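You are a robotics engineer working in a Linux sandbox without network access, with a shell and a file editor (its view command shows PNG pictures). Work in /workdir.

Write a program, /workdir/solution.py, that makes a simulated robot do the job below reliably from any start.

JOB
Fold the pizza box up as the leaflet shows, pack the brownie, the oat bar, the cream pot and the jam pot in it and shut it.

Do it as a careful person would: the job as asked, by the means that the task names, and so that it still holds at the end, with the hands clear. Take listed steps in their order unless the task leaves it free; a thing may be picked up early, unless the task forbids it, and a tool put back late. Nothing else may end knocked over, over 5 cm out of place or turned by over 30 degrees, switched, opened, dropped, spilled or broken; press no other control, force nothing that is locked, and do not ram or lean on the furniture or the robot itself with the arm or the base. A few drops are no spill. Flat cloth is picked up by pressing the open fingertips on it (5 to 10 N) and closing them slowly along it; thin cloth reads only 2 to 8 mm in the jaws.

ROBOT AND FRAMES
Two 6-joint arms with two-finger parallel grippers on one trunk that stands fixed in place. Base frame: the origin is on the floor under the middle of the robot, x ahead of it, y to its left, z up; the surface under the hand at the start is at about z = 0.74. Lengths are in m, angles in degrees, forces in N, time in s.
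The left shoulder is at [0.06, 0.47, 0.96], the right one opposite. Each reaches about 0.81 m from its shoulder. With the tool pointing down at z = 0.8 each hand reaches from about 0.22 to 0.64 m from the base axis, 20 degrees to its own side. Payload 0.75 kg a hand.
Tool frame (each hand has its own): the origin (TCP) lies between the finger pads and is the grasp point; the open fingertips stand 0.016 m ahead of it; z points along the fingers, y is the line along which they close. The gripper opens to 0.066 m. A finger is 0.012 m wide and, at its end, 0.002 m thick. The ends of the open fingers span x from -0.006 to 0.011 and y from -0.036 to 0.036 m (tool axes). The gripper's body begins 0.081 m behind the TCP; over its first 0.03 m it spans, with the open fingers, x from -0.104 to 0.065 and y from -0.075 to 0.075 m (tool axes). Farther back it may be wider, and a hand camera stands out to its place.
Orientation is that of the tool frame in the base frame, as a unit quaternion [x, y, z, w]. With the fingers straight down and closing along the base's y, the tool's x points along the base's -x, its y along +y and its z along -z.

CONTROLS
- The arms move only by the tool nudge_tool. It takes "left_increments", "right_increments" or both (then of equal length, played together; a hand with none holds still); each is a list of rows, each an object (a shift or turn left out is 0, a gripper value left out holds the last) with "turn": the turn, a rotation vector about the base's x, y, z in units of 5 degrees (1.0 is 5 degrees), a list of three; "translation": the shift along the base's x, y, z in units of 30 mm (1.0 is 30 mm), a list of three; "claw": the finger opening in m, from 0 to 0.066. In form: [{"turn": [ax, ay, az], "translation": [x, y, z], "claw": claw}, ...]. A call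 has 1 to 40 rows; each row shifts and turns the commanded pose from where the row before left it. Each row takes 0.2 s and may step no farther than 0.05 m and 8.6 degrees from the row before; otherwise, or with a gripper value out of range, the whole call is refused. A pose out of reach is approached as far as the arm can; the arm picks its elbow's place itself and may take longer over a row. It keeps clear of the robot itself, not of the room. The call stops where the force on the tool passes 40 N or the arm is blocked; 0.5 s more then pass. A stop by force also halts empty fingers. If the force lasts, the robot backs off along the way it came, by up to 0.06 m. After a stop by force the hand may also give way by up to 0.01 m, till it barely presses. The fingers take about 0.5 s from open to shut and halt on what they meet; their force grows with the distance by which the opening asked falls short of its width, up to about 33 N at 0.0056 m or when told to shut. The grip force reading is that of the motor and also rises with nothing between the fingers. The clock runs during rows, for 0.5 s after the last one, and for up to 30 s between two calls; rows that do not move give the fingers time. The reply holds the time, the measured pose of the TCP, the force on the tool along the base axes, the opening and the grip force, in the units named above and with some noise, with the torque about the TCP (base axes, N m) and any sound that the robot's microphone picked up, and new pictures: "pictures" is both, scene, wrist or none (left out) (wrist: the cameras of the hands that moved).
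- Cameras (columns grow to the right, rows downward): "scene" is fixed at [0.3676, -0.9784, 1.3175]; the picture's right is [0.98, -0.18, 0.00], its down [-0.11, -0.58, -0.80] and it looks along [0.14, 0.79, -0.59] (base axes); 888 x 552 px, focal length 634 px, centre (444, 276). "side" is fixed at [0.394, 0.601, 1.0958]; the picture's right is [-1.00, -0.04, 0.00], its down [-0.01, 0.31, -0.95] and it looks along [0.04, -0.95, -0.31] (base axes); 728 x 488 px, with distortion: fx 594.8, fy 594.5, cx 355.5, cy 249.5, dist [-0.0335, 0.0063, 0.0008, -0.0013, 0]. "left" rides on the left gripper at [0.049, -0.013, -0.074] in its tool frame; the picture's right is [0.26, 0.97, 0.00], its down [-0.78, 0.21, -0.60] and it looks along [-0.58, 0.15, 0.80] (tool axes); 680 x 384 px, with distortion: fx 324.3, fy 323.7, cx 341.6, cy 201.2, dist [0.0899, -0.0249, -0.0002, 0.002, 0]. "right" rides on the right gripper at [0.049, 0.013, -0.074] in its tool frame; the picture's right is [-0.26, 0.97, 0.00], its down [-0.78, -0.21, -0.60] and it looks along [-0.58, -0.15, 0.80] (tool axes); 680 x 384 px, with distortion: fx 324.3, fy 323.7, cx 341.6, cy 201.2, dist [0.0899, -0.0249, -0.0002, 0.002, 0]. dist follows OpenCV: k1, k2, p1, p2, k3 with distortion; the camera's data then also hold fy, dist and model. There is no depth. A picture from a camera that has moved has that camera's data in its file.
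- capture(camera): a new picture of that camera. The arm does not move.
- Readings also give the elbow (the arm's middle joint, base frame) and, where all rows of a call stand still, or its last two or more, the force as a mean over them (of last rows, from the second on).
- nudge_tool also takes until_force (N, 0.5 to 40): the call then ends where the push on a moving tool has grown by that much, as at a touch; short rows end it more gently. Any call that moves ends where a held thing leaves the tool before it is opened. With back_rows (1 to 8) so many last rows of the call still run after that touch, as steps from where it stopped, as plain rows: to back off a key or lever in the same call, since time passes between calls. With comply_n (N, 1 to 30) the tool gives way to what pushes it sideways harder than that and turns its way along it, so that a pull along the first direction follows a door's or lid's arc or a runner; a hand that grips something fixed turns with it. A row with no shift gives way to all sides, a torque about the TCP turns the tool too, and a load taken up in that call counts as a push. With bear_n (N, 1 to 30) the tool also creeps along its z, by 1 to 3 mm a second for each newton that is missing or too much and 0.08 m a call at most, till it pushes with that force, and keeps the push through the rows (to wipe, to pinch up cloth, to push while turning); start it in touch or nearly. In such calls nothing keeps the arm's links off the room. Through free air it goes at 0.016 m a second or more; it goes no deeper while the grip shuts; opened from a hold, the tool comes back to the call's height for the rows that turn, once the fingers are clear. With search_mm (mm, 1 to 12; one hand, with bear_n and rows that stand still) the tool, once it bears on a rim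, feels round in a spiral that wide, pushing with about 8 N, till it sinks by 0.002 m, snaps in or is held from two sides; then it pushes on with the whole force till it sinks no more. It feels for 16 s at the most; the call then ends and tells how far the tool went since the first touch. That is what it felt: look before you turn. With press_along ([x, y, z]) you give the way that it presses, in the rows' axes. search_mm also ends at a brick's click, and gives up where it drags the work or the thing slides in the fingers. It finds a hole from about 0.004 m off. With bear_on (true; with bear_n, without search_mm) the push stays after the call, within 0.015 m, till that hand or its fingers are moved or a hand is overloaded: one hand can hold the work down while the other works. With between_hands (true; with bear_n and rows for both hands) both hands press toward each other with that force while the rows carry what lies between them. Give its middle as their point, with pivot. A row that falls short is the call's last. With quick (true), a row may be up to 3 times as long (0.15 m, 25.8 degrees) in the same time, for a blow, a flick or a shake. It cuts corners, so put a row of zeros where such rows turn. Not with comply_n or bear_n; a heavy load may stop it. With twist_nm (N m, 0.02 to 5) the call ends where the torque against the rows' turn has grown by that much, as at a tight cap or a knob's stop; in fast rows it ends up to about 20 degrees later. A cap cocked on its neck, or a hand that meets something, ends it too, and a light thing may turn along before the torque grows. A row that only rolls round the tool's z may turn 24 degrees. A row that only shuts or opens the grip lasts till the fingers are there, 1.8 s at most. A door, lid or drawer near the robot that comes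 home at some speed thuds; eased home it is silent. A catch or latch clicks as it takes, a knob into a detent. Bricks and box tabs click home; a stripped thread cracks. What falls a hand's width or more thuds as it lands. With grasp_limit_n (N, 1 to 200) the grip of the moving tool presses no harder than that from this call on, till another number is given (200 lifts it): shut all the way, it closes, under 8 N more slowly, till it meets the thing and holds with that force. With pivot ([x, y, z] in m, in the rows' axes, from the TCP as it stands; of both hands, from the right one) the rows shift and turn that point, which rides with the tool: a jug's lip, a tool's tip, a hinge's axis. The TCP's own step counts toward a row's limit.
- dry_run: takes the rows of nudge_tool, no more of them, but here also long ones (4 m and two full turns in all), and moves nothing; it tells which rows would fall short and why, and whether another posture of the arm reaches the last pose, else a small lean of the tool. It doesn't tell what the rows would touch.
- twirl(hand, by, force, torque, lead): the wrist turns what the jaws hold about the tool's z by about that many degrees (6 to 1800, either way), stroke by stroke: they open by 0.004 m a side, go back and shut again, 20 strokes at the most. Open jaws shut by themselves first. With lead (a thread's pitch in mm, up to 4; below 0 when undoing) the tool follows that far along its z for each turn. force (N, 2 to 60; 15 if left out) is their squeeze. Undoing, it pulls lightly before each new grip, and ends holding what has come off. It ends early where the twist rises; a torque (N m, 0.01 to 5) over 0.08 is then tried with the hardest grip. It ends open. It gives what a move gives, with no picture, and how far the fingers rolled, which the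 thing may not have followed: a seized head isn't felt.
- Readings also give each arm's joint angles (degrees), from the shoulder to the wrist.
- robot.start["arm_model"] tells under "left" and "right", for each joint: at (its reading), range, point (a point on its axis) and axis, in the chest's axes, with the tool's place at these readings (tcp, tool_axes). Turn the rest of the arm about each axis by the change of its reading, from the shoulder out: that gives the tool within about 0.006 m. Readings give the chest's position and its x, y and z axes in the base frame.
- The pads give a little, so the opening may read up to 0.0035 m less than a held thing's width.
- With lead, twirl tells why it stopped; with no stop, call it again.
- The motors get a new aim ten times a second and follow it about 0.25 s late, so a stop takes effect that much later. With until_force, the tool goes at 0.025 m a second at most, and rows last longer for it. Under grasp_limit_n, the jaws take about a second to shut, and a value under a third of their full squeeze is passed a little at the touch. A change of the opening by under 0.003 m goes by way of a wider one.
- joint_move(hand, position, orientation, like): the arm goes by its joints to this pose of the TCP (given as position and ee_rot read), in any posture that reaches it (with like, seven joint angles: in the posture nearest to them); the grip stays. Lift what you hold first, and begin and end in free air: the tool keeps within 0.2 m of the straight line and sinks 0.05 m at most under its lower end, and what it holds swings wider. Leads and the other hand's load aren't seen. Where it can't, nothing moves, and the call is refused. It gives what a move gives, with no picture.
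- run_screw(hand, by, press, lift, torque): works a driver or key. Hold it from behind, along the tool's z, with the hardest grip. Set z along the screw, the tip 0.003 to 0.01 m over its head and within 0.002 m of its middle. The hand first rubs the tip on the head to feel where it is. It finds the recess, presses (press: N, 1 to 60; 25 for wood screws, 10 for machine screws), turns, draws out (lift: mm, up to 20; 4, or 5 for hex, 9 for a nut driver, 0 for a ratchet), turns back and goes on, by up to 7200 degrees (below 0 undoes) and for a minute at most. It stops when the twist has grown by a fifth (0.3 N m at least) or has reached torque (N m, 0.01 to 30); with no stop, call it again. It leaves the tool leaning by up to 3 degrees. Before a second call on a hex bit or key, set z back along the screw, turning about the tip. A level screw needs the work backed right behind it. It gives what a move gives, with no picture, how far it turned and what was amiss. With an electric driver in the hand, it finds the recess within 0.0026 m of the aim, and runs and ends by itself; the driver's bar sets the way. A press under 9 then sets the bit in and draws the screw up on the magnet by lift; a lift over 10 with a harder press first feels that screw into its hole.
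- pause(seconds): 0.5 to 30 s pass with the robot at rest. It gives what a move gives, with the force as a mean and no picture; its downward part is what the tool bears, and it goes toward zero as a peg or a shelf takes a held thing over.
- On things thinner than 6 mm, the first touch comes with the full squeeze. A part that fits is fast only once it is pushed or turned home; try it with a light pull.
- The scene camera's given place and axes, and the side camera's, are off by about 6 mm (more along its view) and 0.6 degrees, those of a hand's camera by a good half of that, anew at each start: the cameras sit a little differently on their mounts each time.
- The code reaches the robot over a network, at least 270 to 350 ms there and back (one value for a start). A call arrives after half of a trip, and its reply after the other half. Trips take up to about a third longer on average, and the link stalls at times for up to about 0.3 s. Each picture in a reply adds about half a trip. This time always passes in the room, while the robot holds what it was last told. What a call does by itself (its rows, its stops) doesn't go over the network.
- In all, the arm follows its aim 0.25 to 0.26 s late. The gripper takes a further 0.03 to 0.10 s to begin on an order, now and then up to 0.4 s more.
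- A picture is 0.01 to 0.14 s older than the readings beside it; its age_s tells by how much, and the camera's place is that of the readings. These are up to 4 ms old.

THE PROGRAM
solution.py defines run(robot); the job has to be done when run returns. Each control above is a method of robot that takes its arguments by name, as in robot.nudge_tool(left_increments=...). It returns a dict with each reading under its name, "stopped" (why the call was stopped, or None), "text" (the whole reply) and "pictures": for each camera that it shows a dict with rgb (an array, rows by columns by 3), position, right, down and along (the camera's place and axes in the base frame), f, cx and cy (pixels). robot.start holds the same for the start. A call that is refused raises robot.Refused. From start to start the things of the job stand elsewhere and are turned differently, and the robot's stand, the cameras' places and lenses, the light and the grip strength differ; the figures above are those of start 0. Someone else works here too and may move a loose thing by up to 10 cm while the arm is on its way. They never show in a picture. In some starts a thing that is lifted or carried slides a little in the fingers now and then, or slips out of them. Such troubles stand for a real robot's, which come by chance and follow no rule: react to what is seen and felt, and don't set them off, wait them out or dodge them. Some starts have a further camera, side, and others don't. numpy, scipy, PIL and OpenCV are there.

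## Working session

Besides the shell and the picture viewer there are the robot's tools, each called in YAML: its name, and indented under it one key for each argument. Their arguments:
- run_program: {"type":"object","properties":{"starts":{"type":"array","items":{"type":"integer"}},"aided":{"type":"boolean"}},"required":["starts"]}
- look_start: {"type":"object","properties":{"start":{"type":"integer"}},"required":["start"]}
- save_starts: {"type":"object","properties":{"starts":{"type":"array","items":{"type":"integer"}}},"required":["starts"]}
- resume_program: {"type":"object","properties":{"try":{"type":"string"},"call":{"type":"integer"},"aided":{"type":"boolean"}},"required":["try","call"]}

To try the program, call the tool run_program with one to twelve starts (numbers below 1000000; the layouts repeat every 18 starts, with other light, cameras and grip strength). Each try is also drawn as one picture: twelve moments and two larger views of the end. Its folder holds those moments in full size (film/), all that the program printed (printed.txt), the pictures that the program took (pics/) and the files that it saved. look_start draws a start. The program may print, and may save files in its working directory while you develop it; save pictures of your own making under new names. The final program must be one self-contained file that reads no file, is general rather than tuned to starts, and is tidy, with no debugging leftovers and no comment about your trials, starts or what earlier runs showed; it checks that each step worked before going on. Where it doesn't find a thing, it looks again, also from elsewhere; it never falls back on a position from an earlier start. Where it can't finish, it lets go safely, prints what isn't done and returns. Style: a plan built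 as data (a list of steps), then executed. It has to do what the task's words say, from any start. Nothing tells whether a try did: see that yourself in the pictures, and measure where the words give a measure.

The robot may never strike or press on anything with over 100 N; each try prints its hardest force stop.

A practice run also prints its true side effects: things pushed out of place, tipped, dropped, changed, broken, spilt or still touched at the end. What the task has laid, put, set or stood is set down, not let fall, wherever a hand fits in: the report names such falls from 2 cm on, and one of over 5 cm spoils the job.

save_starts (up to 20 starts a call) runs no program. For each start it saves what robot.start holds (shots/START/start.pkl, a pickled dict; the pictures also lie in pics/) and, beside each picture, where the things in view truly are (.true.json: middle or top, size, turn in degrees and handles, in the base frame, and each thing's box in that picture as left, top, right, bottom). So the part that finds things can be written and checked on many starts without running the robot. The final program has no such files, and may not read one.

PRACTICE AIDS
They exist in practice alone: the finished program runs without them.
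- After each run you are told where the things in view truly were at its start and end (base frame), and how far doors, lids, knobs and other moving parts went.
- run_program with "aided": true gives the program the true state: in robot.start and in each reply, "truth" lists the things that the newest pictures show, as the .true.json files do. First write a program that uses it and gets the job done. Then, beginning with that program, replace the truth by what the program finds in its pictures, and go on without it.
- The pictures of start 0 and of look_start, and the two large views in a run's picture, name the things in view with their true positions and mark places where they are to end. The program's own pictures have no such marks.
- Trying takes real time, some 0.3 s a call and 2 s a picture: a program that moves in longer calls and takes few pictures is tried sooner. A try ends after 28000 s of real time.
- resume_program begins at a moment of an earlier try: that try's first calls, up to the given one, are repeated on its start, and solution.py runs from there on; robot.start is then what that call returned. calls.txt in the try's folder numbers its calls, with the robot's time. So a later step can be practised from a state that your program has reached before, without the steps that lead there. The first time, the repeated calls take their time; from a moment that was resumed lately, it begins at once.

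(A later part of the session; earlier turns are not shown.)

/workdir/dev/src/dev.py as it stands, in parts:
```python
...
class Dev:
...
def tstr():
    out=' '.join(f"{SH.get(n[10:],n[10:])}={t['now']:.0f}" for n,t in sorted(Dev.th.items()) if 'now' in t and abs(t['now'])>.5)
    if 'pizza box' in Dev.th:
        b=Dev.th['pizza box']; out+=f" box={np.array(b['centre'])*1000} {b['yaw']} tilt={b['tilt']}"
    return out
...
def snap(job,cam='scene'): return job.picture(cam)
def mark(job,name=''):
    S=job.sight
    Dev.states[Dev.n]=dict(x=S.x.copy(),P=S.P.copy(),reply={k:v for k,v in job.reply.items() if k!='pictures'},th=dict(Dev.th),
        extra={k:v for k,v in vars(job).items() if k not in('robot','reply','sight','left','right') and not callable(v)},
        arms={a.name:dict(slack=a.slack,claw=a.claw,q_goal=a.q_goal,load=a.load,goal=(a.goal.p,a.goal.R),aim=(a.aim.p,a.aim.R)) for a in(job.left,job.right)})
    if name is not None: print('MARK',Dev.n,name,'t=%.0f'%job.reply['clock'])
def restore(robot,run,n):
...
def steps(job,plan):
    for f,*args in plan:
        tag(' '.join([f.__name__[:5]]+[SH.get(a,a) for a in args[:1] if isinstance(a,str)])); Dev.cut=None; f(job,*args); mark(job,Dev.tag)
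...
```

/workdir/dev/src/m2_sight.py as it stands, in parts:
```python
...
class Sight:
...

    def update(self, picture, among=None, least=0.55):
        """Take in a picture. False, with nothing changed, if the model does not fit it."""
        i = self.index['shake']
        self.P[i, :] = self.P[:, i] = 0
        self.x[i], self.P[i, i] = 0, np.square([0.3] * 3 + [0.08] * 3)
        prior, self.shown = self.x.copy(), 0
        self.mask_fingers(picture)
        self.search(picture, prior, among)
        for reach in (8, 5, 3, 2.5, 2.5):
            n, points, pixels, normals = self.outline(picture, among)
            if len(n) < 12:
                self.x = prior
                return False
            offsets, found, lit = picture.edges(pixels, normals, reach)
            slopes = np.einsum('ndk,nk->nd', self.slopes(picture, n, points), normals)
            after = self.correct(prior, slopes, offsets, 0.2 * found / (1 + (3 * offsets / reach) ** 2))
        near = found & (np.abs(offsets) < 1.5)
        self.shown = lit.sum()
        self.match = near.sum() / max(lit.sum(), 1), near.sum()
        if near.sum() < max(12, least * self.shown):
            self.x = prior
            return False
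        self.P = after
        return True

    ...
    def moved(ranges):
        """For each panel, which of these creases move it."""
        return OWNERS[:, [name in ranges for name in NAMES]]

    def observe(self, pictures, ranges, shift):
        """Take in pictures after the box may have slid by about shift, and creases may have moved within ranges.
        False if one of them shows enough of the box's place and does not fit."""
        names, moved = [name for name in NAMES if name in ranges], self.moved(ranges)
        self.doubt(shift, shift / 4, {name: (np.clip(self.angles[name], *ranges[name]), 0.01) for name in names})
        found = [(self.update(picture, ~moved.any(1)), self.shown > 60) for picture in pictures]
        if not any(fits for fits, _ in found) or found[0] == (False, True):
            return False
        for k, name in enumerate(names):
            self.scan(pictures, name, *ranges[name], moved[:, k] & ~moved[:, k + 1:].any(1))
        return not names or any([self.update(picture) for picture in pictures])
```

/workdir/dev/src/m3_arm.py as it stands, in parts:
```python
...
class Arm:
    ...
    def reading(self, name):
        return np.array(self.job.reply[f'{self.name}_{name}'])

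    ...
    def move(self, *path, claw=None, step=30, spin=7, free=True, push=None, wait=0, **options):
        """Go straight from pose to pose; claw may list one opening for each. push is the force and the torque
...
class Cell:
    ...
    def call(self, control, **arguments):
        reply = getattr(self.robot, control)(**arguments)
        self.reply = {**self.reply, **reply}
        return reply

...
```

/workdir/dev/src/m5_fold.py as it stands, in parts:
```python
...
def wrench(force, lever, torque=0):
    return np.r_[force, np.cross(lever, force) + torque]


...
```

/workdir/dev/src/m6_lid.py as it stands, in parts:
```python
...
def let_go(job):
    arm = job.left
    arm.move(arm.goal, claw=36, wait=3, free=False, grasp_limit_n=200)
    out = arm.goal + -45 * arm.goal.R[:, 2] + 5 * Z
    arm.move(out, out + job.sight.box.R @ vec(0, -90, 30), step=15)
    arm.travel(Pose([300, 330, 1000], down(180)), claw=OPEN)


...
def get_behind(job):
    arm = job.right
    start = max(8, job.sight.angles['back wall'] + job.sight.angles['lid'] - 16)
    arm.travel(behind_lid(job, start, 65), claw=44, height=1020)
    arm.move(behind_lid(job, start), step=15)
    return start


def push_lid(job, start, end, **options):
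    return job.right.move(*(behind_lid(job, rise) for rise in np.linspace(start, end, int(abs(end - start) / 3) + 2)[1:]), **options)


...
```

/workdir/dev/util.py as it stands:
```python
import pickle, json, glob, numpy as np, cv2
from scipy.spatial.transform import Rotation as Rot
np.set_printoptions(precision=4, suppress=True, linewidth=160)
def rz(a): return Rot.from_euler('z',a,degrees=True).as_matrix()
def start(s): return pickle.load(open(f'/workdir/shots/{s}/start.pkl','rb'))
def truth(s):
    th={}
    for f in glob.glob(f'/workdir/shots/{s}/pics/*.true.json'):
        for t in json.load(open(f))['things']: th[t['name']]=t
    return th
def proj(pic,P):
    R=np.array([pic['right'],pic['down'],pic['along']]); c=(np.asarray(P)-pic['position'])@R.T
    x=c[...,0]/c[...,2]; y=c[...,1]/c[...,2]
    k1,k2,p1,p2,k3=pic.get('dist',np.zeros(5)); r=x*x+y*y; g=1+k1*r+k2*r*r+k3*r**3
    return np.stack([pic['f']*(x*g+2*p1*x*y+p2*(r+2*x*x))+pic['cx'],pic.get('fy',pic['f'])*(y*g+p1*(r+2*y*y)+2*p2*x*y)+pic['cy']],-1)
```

```bash
cd /workdir/dev; cat src/m5_fold.py
```

```text
FRONT = 'front wall', 'wall top', 'inner wall'
SIDES = 'right side', 'left side'
# For each flap: its length from the crease, where along the crease the hand takes it, and how far the hand may lean.
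FLAPS = {'right side': (43.3, 0, 42), 'left side': (43.3, 0, 42), 'wall top': (47.7, 0, 42), 'front wall': (44.6, 0, 42),
         'right lid wing': (35.8, 236, 39), 'left lid wing': (35.8, -236, 39), 'lid flap': (33.4, 0, 39)}


def wrench(force, lever, torque=0):
    return np.r_[force, np.cross(lever, force) + torque]


def in_steps(openings):
    """These openings, ending at the last one, with no change of under 3 mm."""
    steps = [openings[-1]]
    for opening in openings[-2::-1]:
        steps.append(opening if opening - steps[-1] > 3.2 else steps[-1])
    return steps[::-1]


class Section:
    """A cut across a crease, for the right hand to work in: u runs outward from the crease, v up from the table.
    The inner fingertip is the pin that holds the card down; the hand's lean is toward it."""

    def __init__(self, job, name):
        self.job, self.arm, self.name = job, job.right, name
        self.length, self.along, self.most = FLAPS[name]
        self.side = self.arm.easier(self.trial)

    def trial(self, side):
        self.side = side
        return [self.pose((-10, 4), lean, 50) for lean in (0, self.most)]

    @property
    def frame(self):
        panel = PANELS[self.name]
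        R = np.array([panel.out, np.cross(Z, panel.out), Z]).T
        return self.job.sight.box @ Pose(panel.crease * [1, 1, 0] + self.along * R[:, 1], R)

    def pose(self, pin, lean, opening):
        R = turn(-Y, lean)
        return self.frame @ Pose(vec(pin[0], 0, pin[1]) + R[:, 0] * opening / 2, R @ down(90 * self.side))

    def astride(self, angle, radius):
        """The pose with the fingers either side of the flap, reaching to that radius."""
        R = turn(-Y, angle - 90)
        return self.frame @ Pose(2.5 * Z + R[:, 2] * radius, R @ down(90 * self.side))

    def push(self, pose, at, press, inward=0, moment=0):
        frame = self.frame
        return wrench(frame.R @ vec(-inward, 0, -press), frame([at[0], 0, at[1]]) - pose.p, -moment * frame.R[:, 1])

    def tips(self):
        """Where the inner and the outer fingertip are."""
        now = self.frame.inv() @ self.arm.pose
        half = now.R[:, 1] * np.sign(now.R[0, 1]) * self.arm.width / 2
        return (now.p - half)[::2], (now.p + half)[::2]

    def outer_face(self, angle, radius):
        c, s = np.cos(np.radians(angle)), np.sin(np.radians(angle))
        return np.multiply.outer(radius, [c, s]) + CARD / 2 * vec(s, 1 - c)

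    def opening(self, angle, inside, lean):
        """The opening at which the outer finger touches the flap."""
        c, s = np.cos(np.radians(lean)), np.sin(np.radians(lean))
        points = self.outer_face(angle, np.linspace(0, self.length, 60)) - [-inside, CARD]
        depth = points @ [-s, c]
        return (points @ [c, s] - 0.087 * depth)[depth >= min(0, depth.max())].max()

    def descend(self, pose, wide=0):
        out = wide * self.frame.R[:, 0]
        self.arm.move(pose + 62 * Z + out, pose + 30 * Z + out, pose + 13 * Z, step=15)
        self.arm.settle(pose + 6 * Z, tries=2)
        self.arm.move(pose + 0.5 * Z, step=4, free=False)

    def bear(self, pin, lean, opening, press, inward=0, at=None, **options):
        pose = self.pose(pin, lean, opening)
        return self.arm.move(pose, push=self.push(pose, at or pin, press, inward), free=False, **options)


def prise(cut, inside):
    """Get the outer fingertip below the edge of a flap that lies flat: lift the edge a little by friction, let go,
    and use the gap that the crease leaves. Returns the pin's place and the lean with both fingertips down."""
    arm, pin = cut.arm, (-inside, CARD)
    cut.descend(cut.pose((-inside, 5), -4.3, OPEN))
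    cut.bear((-inside, 5), -4.3, OPEN, 16, at=(OPEN - inside, 0), wait=2)
    table = cut.tips()[1][1]
    cut.bear(pin, -0.7, OPEN, 22, wait=1)
    card = cut.tips()[0][1]
    pin, opening = (-inside, card), inside + cut.length - 2.5
    level = -np.degrees((card - table) / opening)
    cut.bear(pin, level, OPEN, 24, wait=2)
    cut.bear(pin, level, opening, 24, claw=opening - 14, wait=5, grasp_limit_n=8)
    opening = arm.width
    wide = min(OPEN, opening + 4)
    cut.bear(pin, level + 3.2 * cut.length / opening, opening, 24)
    cut.bear(pin, level + 3.2 * cut.length / opening, wide, 24, claw=wide, wait=2)
    cut.bear(pin, level, wide, 24, wait=1)
    return pin, level, opening


def bite(cut, inside, start, end):
    """Fold a flap from one angle to another with one hand: the pin holds the card, the outer finger takes
    the flap's edge, and the hand leans and shuts so as to follow it."""
    job, arm = cut.job, cut.arm
    most = min(cut.most, np.degrees(np.arcsin(min(1, 23 / inside))))
    press, inward = (24, 5) if start < 45 else (21, 3)
    if start < 3.5 and cut.name != 'front wall':
        pin, level, opening = prise(cut, inside)
    else:
        pin, level, opening = (-inside, 3.4), -2 if start < 12 else -0.5, cut.opening(start, inside, 0) - 1
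        cut.descend(cut.pose(pin, level, OPEN), 9 if start < 12 and cut.name == 'front wall' else 0)
        cut.bear(pin, level, OPEN, press, wait=2)
    if start < 25:
        cut.bear(pin, level, opening, press, inward, claw=opening - 13, wait=3, grasp_limit_n=11)
        if start < 12 and cut.name != 'front wall':
            inside = arm.width + 2 - cut.length
    angles = np.linspace(start, end, int((end - start) / 5) + 2)[1:]
    rising = np.minimum(most, level + 0.96 * cut.length / (cut.length + min(inside, 18)) * (angles - start))
    flat = [np.degrees(np.arctan2(*(cut.outer_face(angle, cut.length - 11) - pin)[::-1])) for angle in angles]
    leans = np.where(angles > 135, np.minimum(rising, flat), rising)
    openings = np.array([cut.opening(angle, inside, lean) - 1 for angle, lean in zip(angles, leans)])
    short = np.maximum(np.interp(rising, [8, 25], [7, 0.5 if start >= 12 else 7]), np.interp(angles, [90, 115, 150, 165], [0, 2.5, 2.5, 0]))
    claws = np.array(in_steps([arm.claw, *(openings - short)])[1:])
    for part, grip in ((rising <= 10, 10), ((rising > 10) & (rising <= 24), 7), ((rising > 24) & (rising < most), 4), (rising >= most, 7)):
        if part.any():
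            path, lean = [cut.pose(pin, *stage) for stage in zip(leans[part], openings[part])], leans[part][-1]
            reply = arm.move(*path, claw=claws[part], push=cut.push(path[-1], pin, press, inward, 100 + 3 * lean), free=False, grasp_limit_n=grip, wait=2 * part[-1])
            if reply['stopped']:
                break
    else:
        job.call('pause', seconds=8 if end > 100 else 2)
    if lean < most and end > 135:
        lean = most
        arm.move(cut.pose(pin, lean, arm.width), push=cut.push(arm.goal, pin, press), free=False, spin=4)
    wide = min(OPEN, max(arm.width + 12, cut.opening(0.62 * (end - 13.5), inside, lean) + 8))
    openings = np.linspace(arm.width, wide, max(2, int((wide - arm.width) / 5)) + 1)[1:]
    path = [arm.goal] * 3 + [cut.pose(pin, lean, opening) for opening in openings]
    arm.move(*path, claw=[arm.claw] * 3 + [*openings], push=cut.push(arm.goal, pin, 13), free=False, grasp_limit_n=5)
    arm.move(arm.goal, arm.goal + 3 * Z, arm.goal + 45 * turn(-cut.frame.R[:, 1], lean / 2) @ Z, cut.pose((-25, 85), 0, OPEN), claw=[wide] * 3 + [OPEN], grasp_limit_n=200)


def fold(job, name, least, most):
    """Fold a flap, over to most at the farthest, till it stays at least so far up by itself."""
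    for _ in range(8):
        if job.sight.angles[name] >= least:
            return
        keep_station(job)
        cut = Section(job, name)
        job.hover(lambda: cut.pose((-25, 85), 0, OPEN))
        start = max(0, job.sight.angles[name])
        u, v = cut.outer_face(start, cut.length)
        inside = 4.5 if name == 'front wall' and start < 12 else min(22 if start < 12 else 46, 60.5 - u + 0.087 * v)
        rolled = start + 42 * (1 + min(inside, 18) / cut.length) + 4
        bite(cut, inside, start, min(most, rolled if rolled < 80 else 130 if inside < 30 else 180))
        ranges = {name: (-2, 110)}
        if 'side' in name:
            ranges.update({ear: (-34, 4) for ear in NAMES if PANELS[ear].parent == name})
        if name == 'wall top':
            job.sight.doubt(folds={'inner wall': (7 * (start > 12), 3)})
        if name == 'front wall':
            ranges.update({side: (68, 94) for side in SIDES})
        job.look(ranges, 10)
    raise Trouble(f'the {name} does not stay up')


def swing_ear(job, name, start, end):
    """Turn an ear about its upright crease: the pin stands where the ear is to go, and the outer finger brings it there."""
    sight, arm = job.sight, job.right
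    inward, back = -X * (1 if 'right' in name else -1), Y * (1 if 'front' in name else -1)
    hinge = -86.5 * inward - 88 * back
    top = hinge - 40 * np.cos(np.radians(sight.angles[PANELS[name].parent])) * inward

    def way(angle):
        return np.sin(np.radians(angle)) * inward - np.cos(np.radians(angle)) * back

    tilt, radius, beyond = (30, 42, 7) if end > 135 else (0, 36, 10)
    pin = hinge + radius * way(end + beyond) + (4 + tilt / 15) * Z
    angles, grips = np.linspace(start, end, 15), []
    for angle in angles:
        face = way(angle - 90)
        touch = top + (hinge - top) * min(1, max(0, (angle - 70) / 67)) + (radius - 6 + 6 * max(0, angle) / end) * way(angle) + 1.5 * face + pin * Z
        touch = touch + face * (12 - tilt / 5) * abs(np.cross(unit(touch - pin), face)[2]) * min(1, (end - angle) / 30)
        span = np.linalg.norm(touch - pin)
        grips.append((unit(touch - pin), np.clip(span - 3.5 * min(1, span / 20), 3, OPEN)))
    ways, claws = [grip[0] for grip in grips], np.array(in_steps([grip[1] for grip in grips]))
    first = unit(ways[0] + 0.25 * (claws[0] > 50 and not tilt) * way(start - 90))

    def pose(line, opening, side):
        R = turn(np.cross(line, Z), 4) @ turn(line, tilt * np.cross(back, inward)[2])
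        return sight.box @ Pose(pin + R @ line * opening / 2, R @ down(np.degrees(np.arctan2(line[1], line[0])) + 90 * side))

    def press(at):
        return wrench(-12 * Z, sight.box(pin) - at.p)

    side = arm.easier(lambda s: [pose(ways[i], claws[i], s) for i in (0, 7, 14)])
    job.hover(lambda: pose(first, OPEN, side) + 75 * Z)
    landing = pose(first, OPEN, side)
    arm.move(landing + 60 * Z, landing + 13 * Z, step=15)
    arm.settle(landing + 6 * Z, tries=2)
    arm.move(landing + 0.5 * Z, step=4, free=False)
    arm.move(landing, wait=2, push=press(landing), free=False)
    path = [pose(line, opening, side) for line, opening in zip(ways, claws)]
    arm.move(*path, claw=claws, push=press(path[-1]), free=False, wait=1, spin=5)
    job.call('pause', seconds=6 if end > 100 else 1)
    snap(job); print(tstr())
    last = max(1, np.sum(angles < 0.62 * end - 12) - 1)
    arm.move(*path[last:-1][::-1], claw=claws[last:-1][::-1], push=press(path[last]), free=False, wait=1)
    arm.move(arm.goal + 3 * Z, push=np.zeros(6), free=False)
    arm.move(arm.goal + 65 * Z, arm.goal + 75 * Z, claw=[arm.claw, OPEN], step=15)


def fold_ear(job, name, least, most):
    """Turn an ear in, over to most at the farthest, till it stays at least so far in by itself."""
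    wall = PANELS[name].parent
    for _ in range(5):
        start = job.sight.angles[name]
        if start >= least:
            return
        keep_station(job)
        end = 78 if start < 12 else 130 if start < 62 else most
        swing_ear(job, name, min(start, -22) if start < 12 else start - 6, end)
        job.look({wall: job.sight.angles[wall] + vec(-14, 6), name: (start - 6, 0.62 * end + 10)})
    raise Trouble(f'the {name} does not stay in')


def set_station(job, x, y, yaw):
    """Choose where the box is to lie for the next creases to be in good reach; x counts from the table's edge."""
    job.station = vec(max(job.edge + x, 400), y, yaw)


def keep_station(job):
    """Slide the box by its right side to its station, if it has strayed."""
    sight, arm = job.sight, job.right
    if job.station is None:
        return
    target = Pose([*job.station[:2], sight.box.p[2]], turn(Z, job.station[2]))
    for _ in range(4):
        if np.linalg.norm(target.p[:2] - sight.box.p[:2]) < 28 and abs(wrap(sight['box'][3] - job.station[2])) < 8:
            return
        cut = Section(job, 'right side')
        job.hover(lambda: cut.astride(90, 95))
        hold = cut.astride(sight.angles['right side'], 25)
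        arm.move(hold + 40 * Z, hold, claw=30, step=10)
        arm.settle(hold)
        arm.move(arm.goal, claw=0, wait=3, free=False)
        arm.move(target @ sight.box.inv() @ hold, step=8, spin=3, free=False, wait=2)
        arm.move(arm.goal, claw=30, wait=3, free=False)
        sight.x[sight.index['box'][[0, 1, 3]]] = job.station
        arm.move(arm.goal + 40 * Z, cut.astride(90, 95), claw=[30, OPEN])
        job.look({'right side': sight.angles['right side'] + vec(-8, 8)}, 12)
    raise Trouble('the box does not slide along')


def straighten(job, name):
    """Set a side wall upright again after its ears have pushed it out."""
    sight, arm = job.sight, job.right
    if sight.angles[name] >= 85:
        return
    cut = Section(job, name)
    job.hover(lambda: cut.astride(90, 95))
    hold = cut.astride(sight.angles[name], 25)
    arm.move(hold + 40 * Z, hold, claw=30, step=10)
    arm.move(arm.goal, claw=0, wait=3, free=False)
    arm.move(cut.astride(96, 24), spin=3, free=False, wait=3)
    arm.move(cut.astride(89, 25), cut.astride(89, 25), claw=[0, 30], spin=3, wait=3, free=False)
    arm.move(arm.goal + 40 * Z, cut.astride(90, 95), claw=[30, OPEN])
    job.look({name: (74, 96)})



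def polar(angle):
    return vec(np.cos(np.radians(angle)), np.sin(np.radians(angle)))


def on_hook(wall, top, inner, radius):
    """A point on the inner wall's outer face, in the front wall's section."""
    return vec(0, CARD / 2) + 43.1 * polar(wall) + 7 * polar(wall + top) + radius * polar(wall + top + inner) + CARD / 2 * polar(wall + top + inner - 90)


def roll_in(job):
    """Bring the inner wall over the ears and down with one finger, while the other stands behind the front wall;
    pinch the two walls together and press the tabs home."""
    arm, cut, opening = job.right, Section(job, 'front wall'), 54
    wall, top, inner = (job.sight.angles[name] for name in FRONT)

    def behind(angles, clear=0):
        way = sum(angles)
        lean = np.interp(way, [150, 190], [30, 0])
        return cut.pose(on_hook(*angles, 40.7) - 9 * polar(max(way, 150)) + 2 * polar(lean) + clear * polar(60), lean, opening)

    start = wall, top, inner
    job.hover(lambda: behind(start, 30), claw=opening)
    arm.move(behind(start, 30), behind(start, 8), step=12, claw=opening)
    arm.settle(behind(start, 4))
    for angles in [(wall + 1, top + 12, 9), (62, top + 16, 10), (70, top + 21, 11), (80, 77, 13), (88, 82, 15), (93, 80, 16)]:
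        arm.move(behind(angles), step=4, wait=1)
    for inner, gap in [(22, 8), (35, 3), (47, 1), (59, 0.5)]:
        tip = on_hook(90, 96, inner, 34) - [2, 0]
        opening = gap - 0.5 - tip[0]
        for _ in range(3):
            if not arm.move(cut.pose(tip, 0, opening), claw=opening, step=3, wait=1)['stopped'] and cut.tips()[0][1] < tip[1] + 2.5:
                break
    for opening in (16, 12, 8):
        for _ in range(3):
            if not arm.move(cut.pose((1.5 - opening, 12), 0, opening), claw=opening - 2, wait=2, free=False)['stopped']:
                break
    clicks = 0
    for press, lean in ((14, 0), (24, 0), (28, 0), (24, 8)):
        clicks += cut.bear((-7.4, 10), lean, 8.5, press, wait=3)['text'].count('click')
        if clicks >= 2:
            break
    cut.bear((-7.4, 10), 0, 8.5, 0, wait=3)
    arm.move(arm.goal, claw=20 if clicks else 56, wait=3, free=False)
    arm.move(arm.goal + 60 * Z, cut.pose((-25, 85), 0, OPEN), claw=[arm.claw, OPEN], step=12)
    job.sight.doubt(folds={'front wall': (89.5, 0.5), 'wall top': (81, 1), 'inner wall': (99, 1), 'right front ear': (89.5, 0.5), 'left front ear': (89.5, 0.5)})
    job.look({side: (84, 94) for side in SIDES})
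```

```bash
cd /workdir/dev; cat src/m6_lid.py src/dev.py e.py; cat mk.sh v.py off.py
```

```text
def lid_pose(rise):
    """The lid's pose in the box frame, with its plane so far up from lying open: first the back wall turns, then the lid on it."""
    return folded({**dict.fromkeys(NAMES, 0), 'back wall': min(rise, 90), 'lid': max(0, rise - 90)})['lid']


def hold_front(job):
    """Take the front wall in the left hand, to keep the box down and in its place."""
    sight, arm = job.sight, job.left

    def grip(lean, back=0):
        R = turn(Y, lean)
        return sight.box @ Pose(vec(45, -88, 18) + back * R[:, 2], R @ down(0))

    lean = next((lean for lean in range(0, 40, 5) if arm.reaches(grip(lean))), 40)
    arm.travel(grip(lean, 80), claw=OPEN)
    sight.update(job.picture('left'))
    arm.move(grip(lean, 45), grip(lean), claw=40, step=12)
    arm.settle(grip(lean))
    arm.move(arm.goal, claw=0, wait=5, free=False, grasp_limit_n=20)


def let_go(job):
    arm = job.left
    arm.move(arm.goal, claw=36, wait=3, free=False, grasp_limit_n=200)
    out = arm.goal + -45 * arm.goal.R[:, 2] + 5 * Z
    arm.move(out, out + job.sight.box.R @ vec(0, -90, 30), step=15)
    arm.travel(Pose([300, 330, 1000], down(180)), claw=OPEN)


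def lift_lid(job):
    """Lift the lid by its left wing, far enough for it to stay clear of the table."""
    sight, arm = job.sight, job.right

    def grip(rise):
        return sight.box @ Pose(lid_pose(rise)(vec(-80, 255, 20)), turn(X, min(0.4 * rise, 25)) @ down(-90))

    job.hover(lambda: grip(0) + 80 * Z)
    arm.move(grip(0) + 35 * Z, grip(0), claw=30, step=12)
    arm.settle(grip(0))
    arm.move(arm.goal, claw=0, wait=5, free=False, grasp_limit_n=10)
    arm.move(*map(grip, range(3, 73, 3)), free=False, wait=10)
    snap(job); print(tstr())
    arm.move(*map(grip, range(69, 29, -3)), free=False, wait=2)
    arm.move(arm.goal, claw=30, wait=3, free=False, grasp_limit_n=200)
    arm.move(arm.goal + 60 * Z, arm.goal + 100 * Z, claw=[30, OPEN])
    sight.doubt(folds={'lid': (0, 4), 'left lid wing': (92, 4)})
    job.look({'back wall': (0, 50)}, 3)


def behind_lid(job, rise, out=0):
    """The pose with the fingertips on the lid's outside, near its far edge."""
    R = turn(X, np.interp(rise, [90, 160], [-45, 0]))
    return job.sight.box @ Pose(lid_pose(rise)(vec(0, 283 + out, -1)) + 4 * R[:, 1] * np.interp(rise, [140, 180], [1, 0]), R @ down(-90))


def get_behind(job):
    arm = job.right
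    start = max(8, job.sight.angles['back wall'] + job.sight.angles['lid'] - 16)
    arm.travel(behind_lid(job, start, 65), claw=44, height=1020)
    arm.move(behind_lid(job, start), step=15)
    return start


def push_lid(job, start, end, **options):
    return job.right.move(*(behind_lid(job, rise) for rise in np.linspace(start, end, int(abs(end - start) / 3) + 2)[1:]), **options)


def raise_lid(job):
    arm = job.right
    start = get_behind(job)
    push_lid(job, start, 118, wait=10)
    snap(job); print(tstr())
    push_lid(job, 118, 50)
    arm.move(behind_lid(job, 50, 70))
    job.sight.doubt(folds={'lid': (8, 4), 'right back ear': (88, 3), 'left back ear': (88, 3)})
    job.look({'back wall': (30, 80)}, 3)


import pickle, time, os, traceback
np.set_printoptions(precision=1, suppress=True, linewidth=220)
SH={'right side':'RS','left side':'LS','right front ear':'RFE','left front ear':'LFE','right back ear':'RBE','left back ear':'LBE','front wall':'FW','wall top':'WT','inner wall':'IW','back wall':'BW','right lid wing':'RW','left lid wing':'LW','lid flap':'LF'}
class Dev:
    log=[]; n=0; states={}; th={}; new={}; job=None; tag=''; loud=False; cut=None; show=(); split=0
def _call(self, control, **kw):
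    rep=Dev.call0(self,control,**kw); Dev.n+=1; Dev.job=self
    keep={k:v for k,v in rep.items() if k!='pictures'}
    if rep.get('pictures'): keep['pictures']={c:{**d,'rgb':cv2.imencode('.jpg',np.asarray(d['rgb']),[1,96,cv2.IMWRITE_JPEG_SAMPLING_FACTOR,cv2.IMWRITE_JPEG_SAMPLING_FACTOR_444])[1]} for c,d in rep['pictures'].items()}
    Dev.log.append((Dev.tag,keep,(control,kw,(self.sight.x.copy(),self.sight.P.copy()) if rep.get('pictures') else None),Dev.n))
    Dev.new={t['name']:t for t in rep.get('truth',[])} if rep.get('pictures') else {}; Dev.th.update(Dev.new)
    return rep
Dev.call0=Cell.call; Cell.call=_call
def truth(name): return Dev.th.get('pizza box '+name,{}).get('now',np.nan)
def _send(self,rows,free,**kw):
    loud=Dev.loud==3 or (Dev.loud and not free and (Dev.loud==2 or 'grasp_limit_n' in kw))
    if loud and Dev.split and len(rows)>Dev.split:
        for i in range(0,len(rows),Dev.split):
            rep=_send(self,rows[i:i+Dev.split],free,**kw)
            if rep['stopped']: break
        return rep
    if loud: kw.setdefault('pictures','wrist')
    goal=self.goal; rep=Dev.send0(self,rows,free,**kw)
    extra=' | '.join(l for l in rep['text'].split('\n') if not l.startswith(('left','right','clock','chest','stopped','stops so','picture','truth')) and l.strip())[:150]
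    if loud or rep["stopped"] or 'sound' in rep['text']:
        if Dev.cut and self.name=='right':
            a,b=Dev.cut.tips(); where=f"in{a} out{b} F={(self.reading('wrist_force')@Dev.cut.frame.R).round()} slid={self.job.sight.box.inv()(np.array(Dev.th['pizza box']['centre'])*1000)@PANELS[Dev.cut.name].out:.0f} q4={self.q[3]:.0f},{self.q[4]:.0f}"
        else:
            B=self.job.sight.box; now=self.pose; where=f"p={B.inv()(now.p)} d={(now.p-goal.p)@B.R} dr={rotvec(now.R@goal.R.T)@B.R} F={(self.reading('wrist_force')@B.R).round()}"
        print(Dev.n,Dev.tag,self.name[0],where,f"w={self.width:.1f} g={self.reading('finger_force'):.0f}",(rep['stopped'] or '')[:80],extra,(' '.join(f'{SH.get(n,n)}={truth(n)}' for n in Dev.show) if Dev.show else tstr()) if rep.get('pictures') else '')
    return rep
Dev.send0=Arm.send; Arm.send=_send
def _sec(self,job,name):
    Dev.sec0(self,job,name); Dev.cut=self
Dev.sec0=Section.__init__; Section.__init__=_sec
def _look(self,ranges=None,shift=6):
    t=time.process_time(); n=Dev.n; Dev.look0(self,ranges,shift); S=self.sight
    b=Dev.th.get('pizza box'); err=f"box={S['box'][[0,1,3]].round()}"+(f" e={S['box'][:2]-np.array(b['centre'][:2])*1000}" if b else '')
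    bad=' '.join(f'{SH.get(k,k)}={S.angles[k]:.0f}/{truth(k):.0f}' for k in NAMES if k in (ranges or {}) or abs(S.angles[k]-truth(k))>4)
    if ranges or Dev.n>n+2 or bad: print('  see',Dev.n,Dev.tag,'RETRY'*(Dev.n>n+2),bad,err,'t=%.0f'%self.reply['clock'])
    mark(self,None)
Dev.look0=Job.look; Job.look=_look
def tstr():
    out=' '.join(f"{SH.get(n[10:],n[10:])}={t['now']:.0f}" for n,t in sorted(Dev.th.items()) if 'now' in t and abs(t['now'])>.5)
    if 'pizza box' in Dev.th:
        b=Dev.th['pizza box']; out+=f" box={np.array(b['centre'])*1000} {b['yaw']} tilt={b['tilt']}"
    return out
def tag(t): Dev.tag=t
def snap(job,cam='scene'): return job.picture(cam)
def mark(job,name=''):
    S=job.sight
    Dev.states[Dev.n]=dict(x=S.x.copy(),P=S.P.copy(),reply={k:v for k,v in job.reply.items() if k!='pictures'},th=dict(Dev.th),
        extra={k:v for k,v in vars(job).items() if k not in('robot','reply','sight','left','right') and not callable(v)},
        arms={a.name:dict(slack=a.slack,claw=a.claw,q_goal=a.q_goal,load=a.load,goal=(a.goal.p,a.goal.R),aim=(a.aim.p,a.aim.R)) for a in(job.left,job.right)})
    if name is not None: print('MARK',Dev.n,name,'t=%.0f'%job.reply['clock'])
def restore(robot,run,n):
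    import glob
    d=[f for f in sorted(glob.glob(f'/workdir/runs/{run}*/states.pkl'))][0]; Dev.states=pickle.load(open(d,'rb')); st=Dev.states[n]; Dev.states={k:v for k,v in Dev.states.items() if k<=n}
    class R:
        start={**st['reply'],**robot.start}
        def __getattr__(s,k): return getattr(robot,k)
    job=Job(R()); job.sight.x,job.sight.P=st['x'],st['P']; Dev.n=n; Dev.th=st['th']; vars(job).update(st['extra'])
    for a in(job.left,job.right):
        v=dict(st['arms'][a.name]); v['goal']=Pose(*v['goal']); v['aim']=Pose(*v['aim']); vars(a).update(v)
    return job
def steps(job,plan):
    for f,*args in plan:
        tag(' '.join([f.__name__[:5]]+[SH.get(a,a) for a in args[:1] if isinstance(a,str)])); Dev.cut=None; f(job,*args); mark(job,Dev.tag)
def run(robot):
    try: main(robot)
    except Trouble as e: print('TROUBLE',Dev.n,Dev.tag,e)
    finally:
        print('END',tstr())
        Dev.log.append(('start',dict(robot.start),None,-1))
        pickle.dump(Dev.log,open('log.pkl','wb')); pickle.dump(Dev.states,open('states.pkl','wb'))



def main(robot):
    job=restore(robot,'068_start0',543); arm=job.right
    Dev.loud=2; Dev.show=('right back ear','left back ear')+SIDES
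    steps(job,[(fold_ear,'right back ear',84,152),(fold_ear,'left back ear',84,152)]); Dev.loud=0; Dev.show=()
    job.station=vec(405,-170,168); steps(job,[(keep_station,)])
    arm.travel(Pose([330,-480,1020],down(180)))
    calibrate(job,job.left); print(job.sight['left joints'],job.sight['left foot'],job.sight['left'])
    Dev.loud=2
    steps(job,[(hold_front,),(lift_lid,),(raise_lid,)])
    Dev.loud=0
    s=get_behind(job); push_lid(job,s,122,wait=2); snap(job); print(tstr()); mark(job,'122')
    let_go(job); snap(job); print(tstr())
    for a,b in((122,135),(135,150),(150,165),(165,173),(173,181)):
        push_lid(job,a,b,wait=2); snap(job); print(b,tstr(),arm.reading('wrist_force'))
    mark(job,'closed')
    job.call('pause',seconds=5)
    arm.move(arm.goal+100*Z,step=8); snap(job); snap(job,'right'); print(tstr())
    job.call('pause',seconds=10); snap(job); mark(job,'end')
cd /workdir/dev; cat src/m*.py src/dev.py cal.py x.py e.py > ../solution.py; python -m py_compile ../solution.py
# usage: v.py run cols width  n:cam[:x0,y0,x1,y1] ...
import sys,glob
from util import *
r=sys.argv[1].split('_'); run=sorted(glob.glob(f'/workdir/runs/{int(r[0]):03d}_*'+(f'start{r[1]}' if r[1:] else '')))[0]; cols,w=int(sys.argv[2]),int(sys.argv[3])
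log=pickle.load(open(run+'/log.pkl','rb')); ims=[]
ent={e[3] if len(e)>3 else i+1:e for i,e in enumerate(log)}
for a in sys.argv[4:]:
    t=a.split(':'); cam={'r':'right','l':'left','s':'scene','d':'side'}[t[1]]
    ns=[int(t[0])] if '-' not in t[0] else range(int(t[0].split('-')[0]),int(t[0].split('-')[1])+1)
    for n in ns:
        if n not in ent or cam not in ent[n][1].get('pictures',{}): continue
        im=ent[n][1]['pictures'][cam]['rgb']; im=(im if im.ndim==3 else cv2.imdecode(im,1))[:,:,::-1]
        if len(t)>2: c=list(map(int,t[2].split(','))); im=im[c[1]:c[3],c[0]:c[2]]
        im=(255*(im/255.)**.8).astype(np.uint8)
        im=cv2.resize(im,(w,int(im.shape[0]*w/im.shape[1])),interpolation=cv2.INTER_AREA if w<im.shape[1] else cv2.INTER_CUBIC)
        cv2.putText(im,f'{n} {ent[n][0]}',(4,16),0,.55,(0,0,255),2); ims.append(im)
h=max(i.shape[0] for i in ims); ims=[np.pad(i,((0,h-i.shape[0]),(0,0),(0,0))) for i in ims]
while len(ims)%cols: ims.append(np.zeros_like(ims[0]))
cv2.imwrite('/workdir/dev/a.png',np.vstack([np.hstack(ims[r:r+cols]) for r in range(0,len(ims),cols)]))
import sys,pickle,glob,time
exec(''.join(open(f).read() for f in sorted(glob.glob('/workdir/dev/src/m*.py'))+['/workdir/dev/x.py']))
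np.set_printoptions(precision=1,suppress=True,linewidth=200)
def load(rn):
    return pickle.load(open(sorted(glob.glob(f'/workdir/runs/{rn}*'))[0]+'/log.pkl','rb'))
def cell(log):
    class R: start={**pickle.load(open('/workdir/shots/0/start.pkl','rb')),**log[-1][1]}
    return Job(R)
def pic(job,e,cam=None,state=True):
    job.reply={**job.reply,**e[1]}; cam=cam or list(e[1]['pictures'])[0]
    if state and e[2][2]: job.sight.x,job.sight.P=(a.copy() for a in e[2][2])
    d=e[1]['pictures'][cam]; d={**d,'rgb':d['rgb'] if d['rgb'].ndim==3 else cv2.imdecode(d['rgb'],1)}
    return Picture(cam,d,None if cam=='scene' else getattr(job,cam).q)
def tr(e): return {t['name'].replace('pizza box ',''):t for t in e[1].get('truth',[])}

def draw(S,p,among=None,scale=1.5):
    S.mask_fingers(p); n,_,px,nm=S.outline(p,among); im=cv2.resize(np.ascontiguousarray((255*(p.rgb[:,:,::-1]/255.)**.8).astype(np.uint8)),None,fx=scale,fy=scale)
    if len(n):
        off,found,lit=p.edges(px,nm,2.5)
        for q,o,f,l in zip(px,off,found,lit): cv2.circle(im,tuple(((q+.5)*scale).astype(int)),1,(0,255,0) if f and abs(o)<1.5 else (0,0,255) if l else (255,0,0),-1)
    return im
def show(ims,cols=2):
    h=max(i.shape[0] for i in ims); w=max(i.shape[1] for i in ims); ims=[np.pad(i,((0,h-i.shape[0]),(0,w-i.shape[1]),(0,0))) for i in ims]
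    while len(ims)%cols: ims.append(ims[0]*0)
    cv2.imwrite('/workdir/dev/a.png',np.vstack([np.hstack(ims[r:r+cols]) for r in range(0,len(ims),cols)]))
def entries(log): return {e[3]:e for e in log}
```

```bash
cd /workdir/dev; tail -30 ../runs/071*/printed.txt; python v.py 71 2 800 609:s 610:s 611:s 612:s 606:l 2>&1 | tail -3; ls ../runs/071*/film
```

```text
FW=89 IW=98 LBE=78 LFE=90 LW=103 LS=90 LF=103 RBE=150 RFE=90 RW=99 RS=90 WT=80 box=[ 420. -345.  741.] -164.0 tilt=0
555 fold_ RBE r p=[67.9 70.6  7.6] d=[ 7.  -1.8 -0.2] dr=[-0.7 -1.6  0.1] F=[12. -2. 17.] w=52.5 g=3   RBE=89.4 LBE=77.9 RS=90.0 LS=89.4
556 fold_ RBE r p=[65.1 71.6  8.4] d=[ 4.2 -0.8 -2.4] dr=[-0.5 -1.2 -0.3] F=[ 1. -0. -4.] w=51.8 g=0   RBE=89.3 LBE=77.9 RS=89.9 LS=89.4
  see 559 fold_ RBE  LF=108/103 RS=89/90 RBE=89/89 box=[ 419. -344.  196.] e=[ 0.3 -0.5] t=1085
MARK 559 fold_ RBE t=1085
  see 562 fold_ LBE  LF=108/103 box=[ 418. -343.  196.] e=[-0.5  1.3] t=1095
566 fold_ LBE r p=[-62.5  79.8  10.1] d=[-2.2  0.   1.3] dr=[0.1 0.1 0.3] F=[ 5. -1.  4.] w=65.9 g=0   RBE=89.3 LBE=77.9 RS=89.9 LS=89.4
567 fold_ LBE r p=[-62.7  80.    8.1] d=[-2.4  0.2 -0.2] dr=[0.  0.2 0.2] F=[-2.  1. 10.] w=65.9 g=0   RBE=89.3 LBE=77.9 RS=89.9 LS=89.4
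568 fold_ LBE r p=[-66.2  55.2   6.6] d=[2.8 5.2 0.4] dr=[ 1.5 -1.6  1. ] F=[13.  6. 20.] w=5.9 g=0   RBE=89.1 LBE=148.9 RS=89.9 LS=88.6
FW=89 IW=97 LBE=149 LFE=90 LW=103 LS=89 LF=103 RBE=89 RFE=90 RW=99 RS=90 WT=82 box=[ 421. -340.  741.] -167.0 tilt=0
571 fold_ LBE r p=[-62.4  71.8   7.6] d=[-0.7 -0.  -0.1] dr=[ 0.4 -0.1  0.2] F=[-8. -1.  9.] w=50.0 g=0   RBE=89.1 LBE=87.5 RS=89.9 LS=88.7
572 fold_ LBE r p=[-61.6  72.    8.3] d=[ 0.1  0.2 -2.4] dr=[ 0.2 -0.2  0.1] F=[-5. -0. -5.] w=50.0 g=0   RBE=89.1 LBE=87.5 RS=89.9 LS=88.7
  see 575 fold_ LBE  LF=109/103 LS=88/89 LBE=88/88 box=[ 420. -338.  193.] e=[-0.8  0.3] t=1123
MARK 575 fold_ LBE t=1123
  see 578 keep_  LF=109/103 box=[ 420. -338.  193.] e=[-0.7  0.2] t=1130
  see 586 keep_  LF=109/103 RS=90/90 box=[ 410. -172.  168.] e=[-0.2 -0.7] t=1147
MARK 586 keep_ t=1147
  see 593 keep_  LF=108/103 box=[ 408. -174.  168.] e=[-2.  -3.4] t=1160
  see 599 keep_  LF=108/103 box=[ 408. -174.  168.] e=[-1.9 -3.3] t=1171
[-0.2 -0.9 -0.3  3.3 -0.4 -0.3] [-0.   1.2  1.2] [-1.   3.4 -2.9  0.  -0.1 -0.1]
606 hold_ l p=[ 44.3 -86.3  20.9] d=[-0.5  1.9  3.3] dr=[ 0.5  0.2 -0.2] F=[-10.  12.   0.] w=8.5 g=23   FW=90 IW=98 LBE=87 LFE=90 LW=103 LS=89 LF=103 RBE=89 RFE=90 RW=99 RS=90 WT=83 box=[ 410. -172.  742.] 167.0 tilt=0
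MARK 606 hold_ t=1188
  see 609 lift_  LF=108/103 box=[ 408. -174.  168.] e=[-0.8 -1.8] t=1192
613 lift_ r p=[-80.3 255.4  19.3] d=[ 0.   1.1 -0.2] dr=[0.3 0.  0.3] F=[-5. -1. -0.] w=2.2 g=10   FW=90 IW=98 LBE=87 LFE=90 LW=91 LS=89 LF=103 RBE=89 RFE=90 RW=99 RS=90 WT=83 box=[ 409. -171.  742.] 167.0 tilt=0
614 lift_ r p=[-83.  126.5 161. ] d=[-3.   2.1 -1.8] dr=[ 1.1 -0.2  0.4] F=[3. 4. 1.] w=2.2 g=10   FW=90 IW=98 LBE=87 LFE=90 LW=90 LS=89 lid=11 LF=103 RBE=89 RFE=90 RW=99 RS=90 WT=83 box=[ 410. -171.  743.] 168.0 tilt=1
FW=90 IW=98 LBE=87 LFE=90 LW=90 LS=89 lid=11 LF=103 RBE=89 RFE=90 RW=99 RS=90 WT=83 box=[ 410. -171.  743.] 168.0 tilt=1
616 lift_ r p=[-79.5 224.3  96.9] d=[ 0.5  0.5 -2.4] dr=[ 0.8 -0.3  0.4] F=[-6. -3. -1.] w=2.2 g=10   FW=90 IW=98 LBE=87 LFE=90 LW=90 LS=89 lid=3 LF=103 RBE=89 RFE=90 RW=99 RS=90 WT=83 box=[ 409. -171.  742.] 167.0 tilt=0
617 lift_ r p=[-79.6 224.5  96.9] d=[ 0.4  0.7 -2.4] dr=[ 0.8 -0.3  0.4] F=[-1. -0. -0.] w=30.3 g=0   FW=90 IW=98 LBE=87 LFE=90 LW=90 LS=89 lid=-1 LF=103 RBE=89 RFE=90 RW=99 RS=90 WT=83 box=[ 409. -172.  743.] 167.0 tilt=0
TROUBLE 627 lift_ the box cannot be made out
END BW=22 FW=90 IW=98 LBE=87 LFE=90 LW=90 LS=89 lid=-1 LF=103 RBE=89 RFE=90 RW=99 RS=90 WT=83 box=[ 409. -173.  745.] 167.0 tilt=0
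00_1053s.png
01_1057s.png
02_1085s.png
03_1095s.png
04_1124s.png
05_1130s.png
06_1161s.png
07_1173s.png
08_1210s.png
09_1219s.png
10_1231s.png
11_1235s.png
```

View /workdir/start0/pics/000_scene.png

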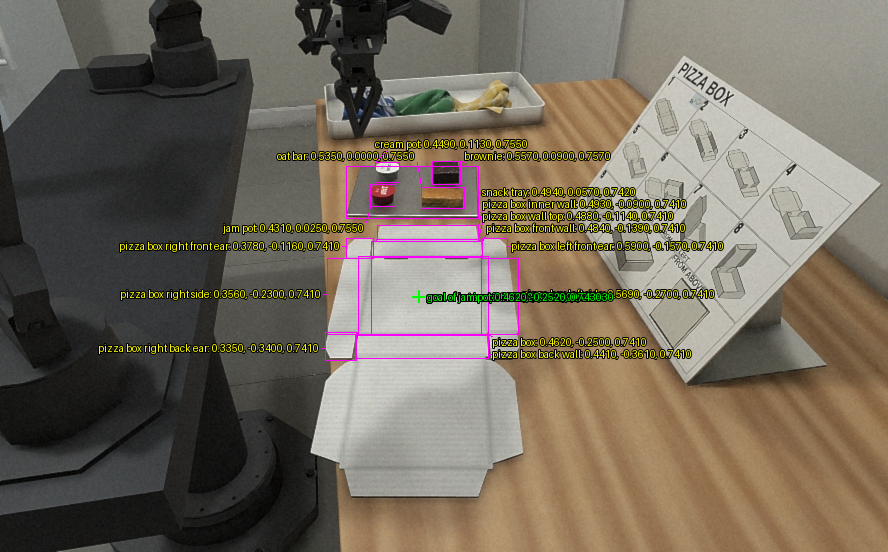

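```bash
cd /workdir/dev; python - <<'E'
import re
p='src/m2_sight.py'; s=open(p).read()
s=s.replace("def update(self, picture, among=None, least=0.55):","def update(self, picture, among=None, least=0.5):")
s=s.replace("found = [(self.update(picture, ~moved.any(1)), self.shown > 60) for picture in pictures]","found = [(self.update(picture, ~moved.any(1), 0.38 if names else 0.45), self.shown > 60) for picture in pictures]")
s=s.replace("return not names or any([self.update(picture) for picture in pictures])","return not names or any([self.update(picture, least=0.45) for picture in pictures])")
open(p,'w').write(s)
p='src/m6_lid.py'; s=open(p).read()
s=s.replace("""    arm.move(arm.goal, claw=0, wait=5, free=False, grasp_limit_n=20)
""","""    arm.move(arm.goal, claw=0, wait=5, free=False, grasp_limit_n=20)
    arm.move(arm.goal, push=wrench(-8 * Z, 0 * Z), wait=2, free=False)
""")
open(p,'w').write(s)
E
cat > e.py <<'E'
def main(robot):
    job=restore(robot,'071_start0',606); arm=job.right
    Dev.loud=2
    job.left.move(job.left.goal, push=wrench(-8 * Z, 0 * Z), wait=2, free=False)
    steps(job,[(lift_lid,),(raise_lid,)])
    Dev.loud=0
    s=get_behind(job); push_lid(job,s,122,wait=2); snap(job); print(tstr()); mark(job,'122')
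    let_go(job); snap(job); print(tstr())
    for a,b in((122,135),(135,150),(150,165),(165,173),(173,181)):
        push_lid(job,a,b,wait=2); snap(job); print(b,tstr(),arm.reading('wrist_force'))
    mark(job,'closed')
    job.call('pause',seconds=5)
    arm.move(arm.goal+100*Z,step=8); snap(job); snap(job,'right'); print(tstr())
    job.call('pause',seconds=10); snap(job); mark(job,'end')
E
sh mk.sh
```

```text
(no output)
```

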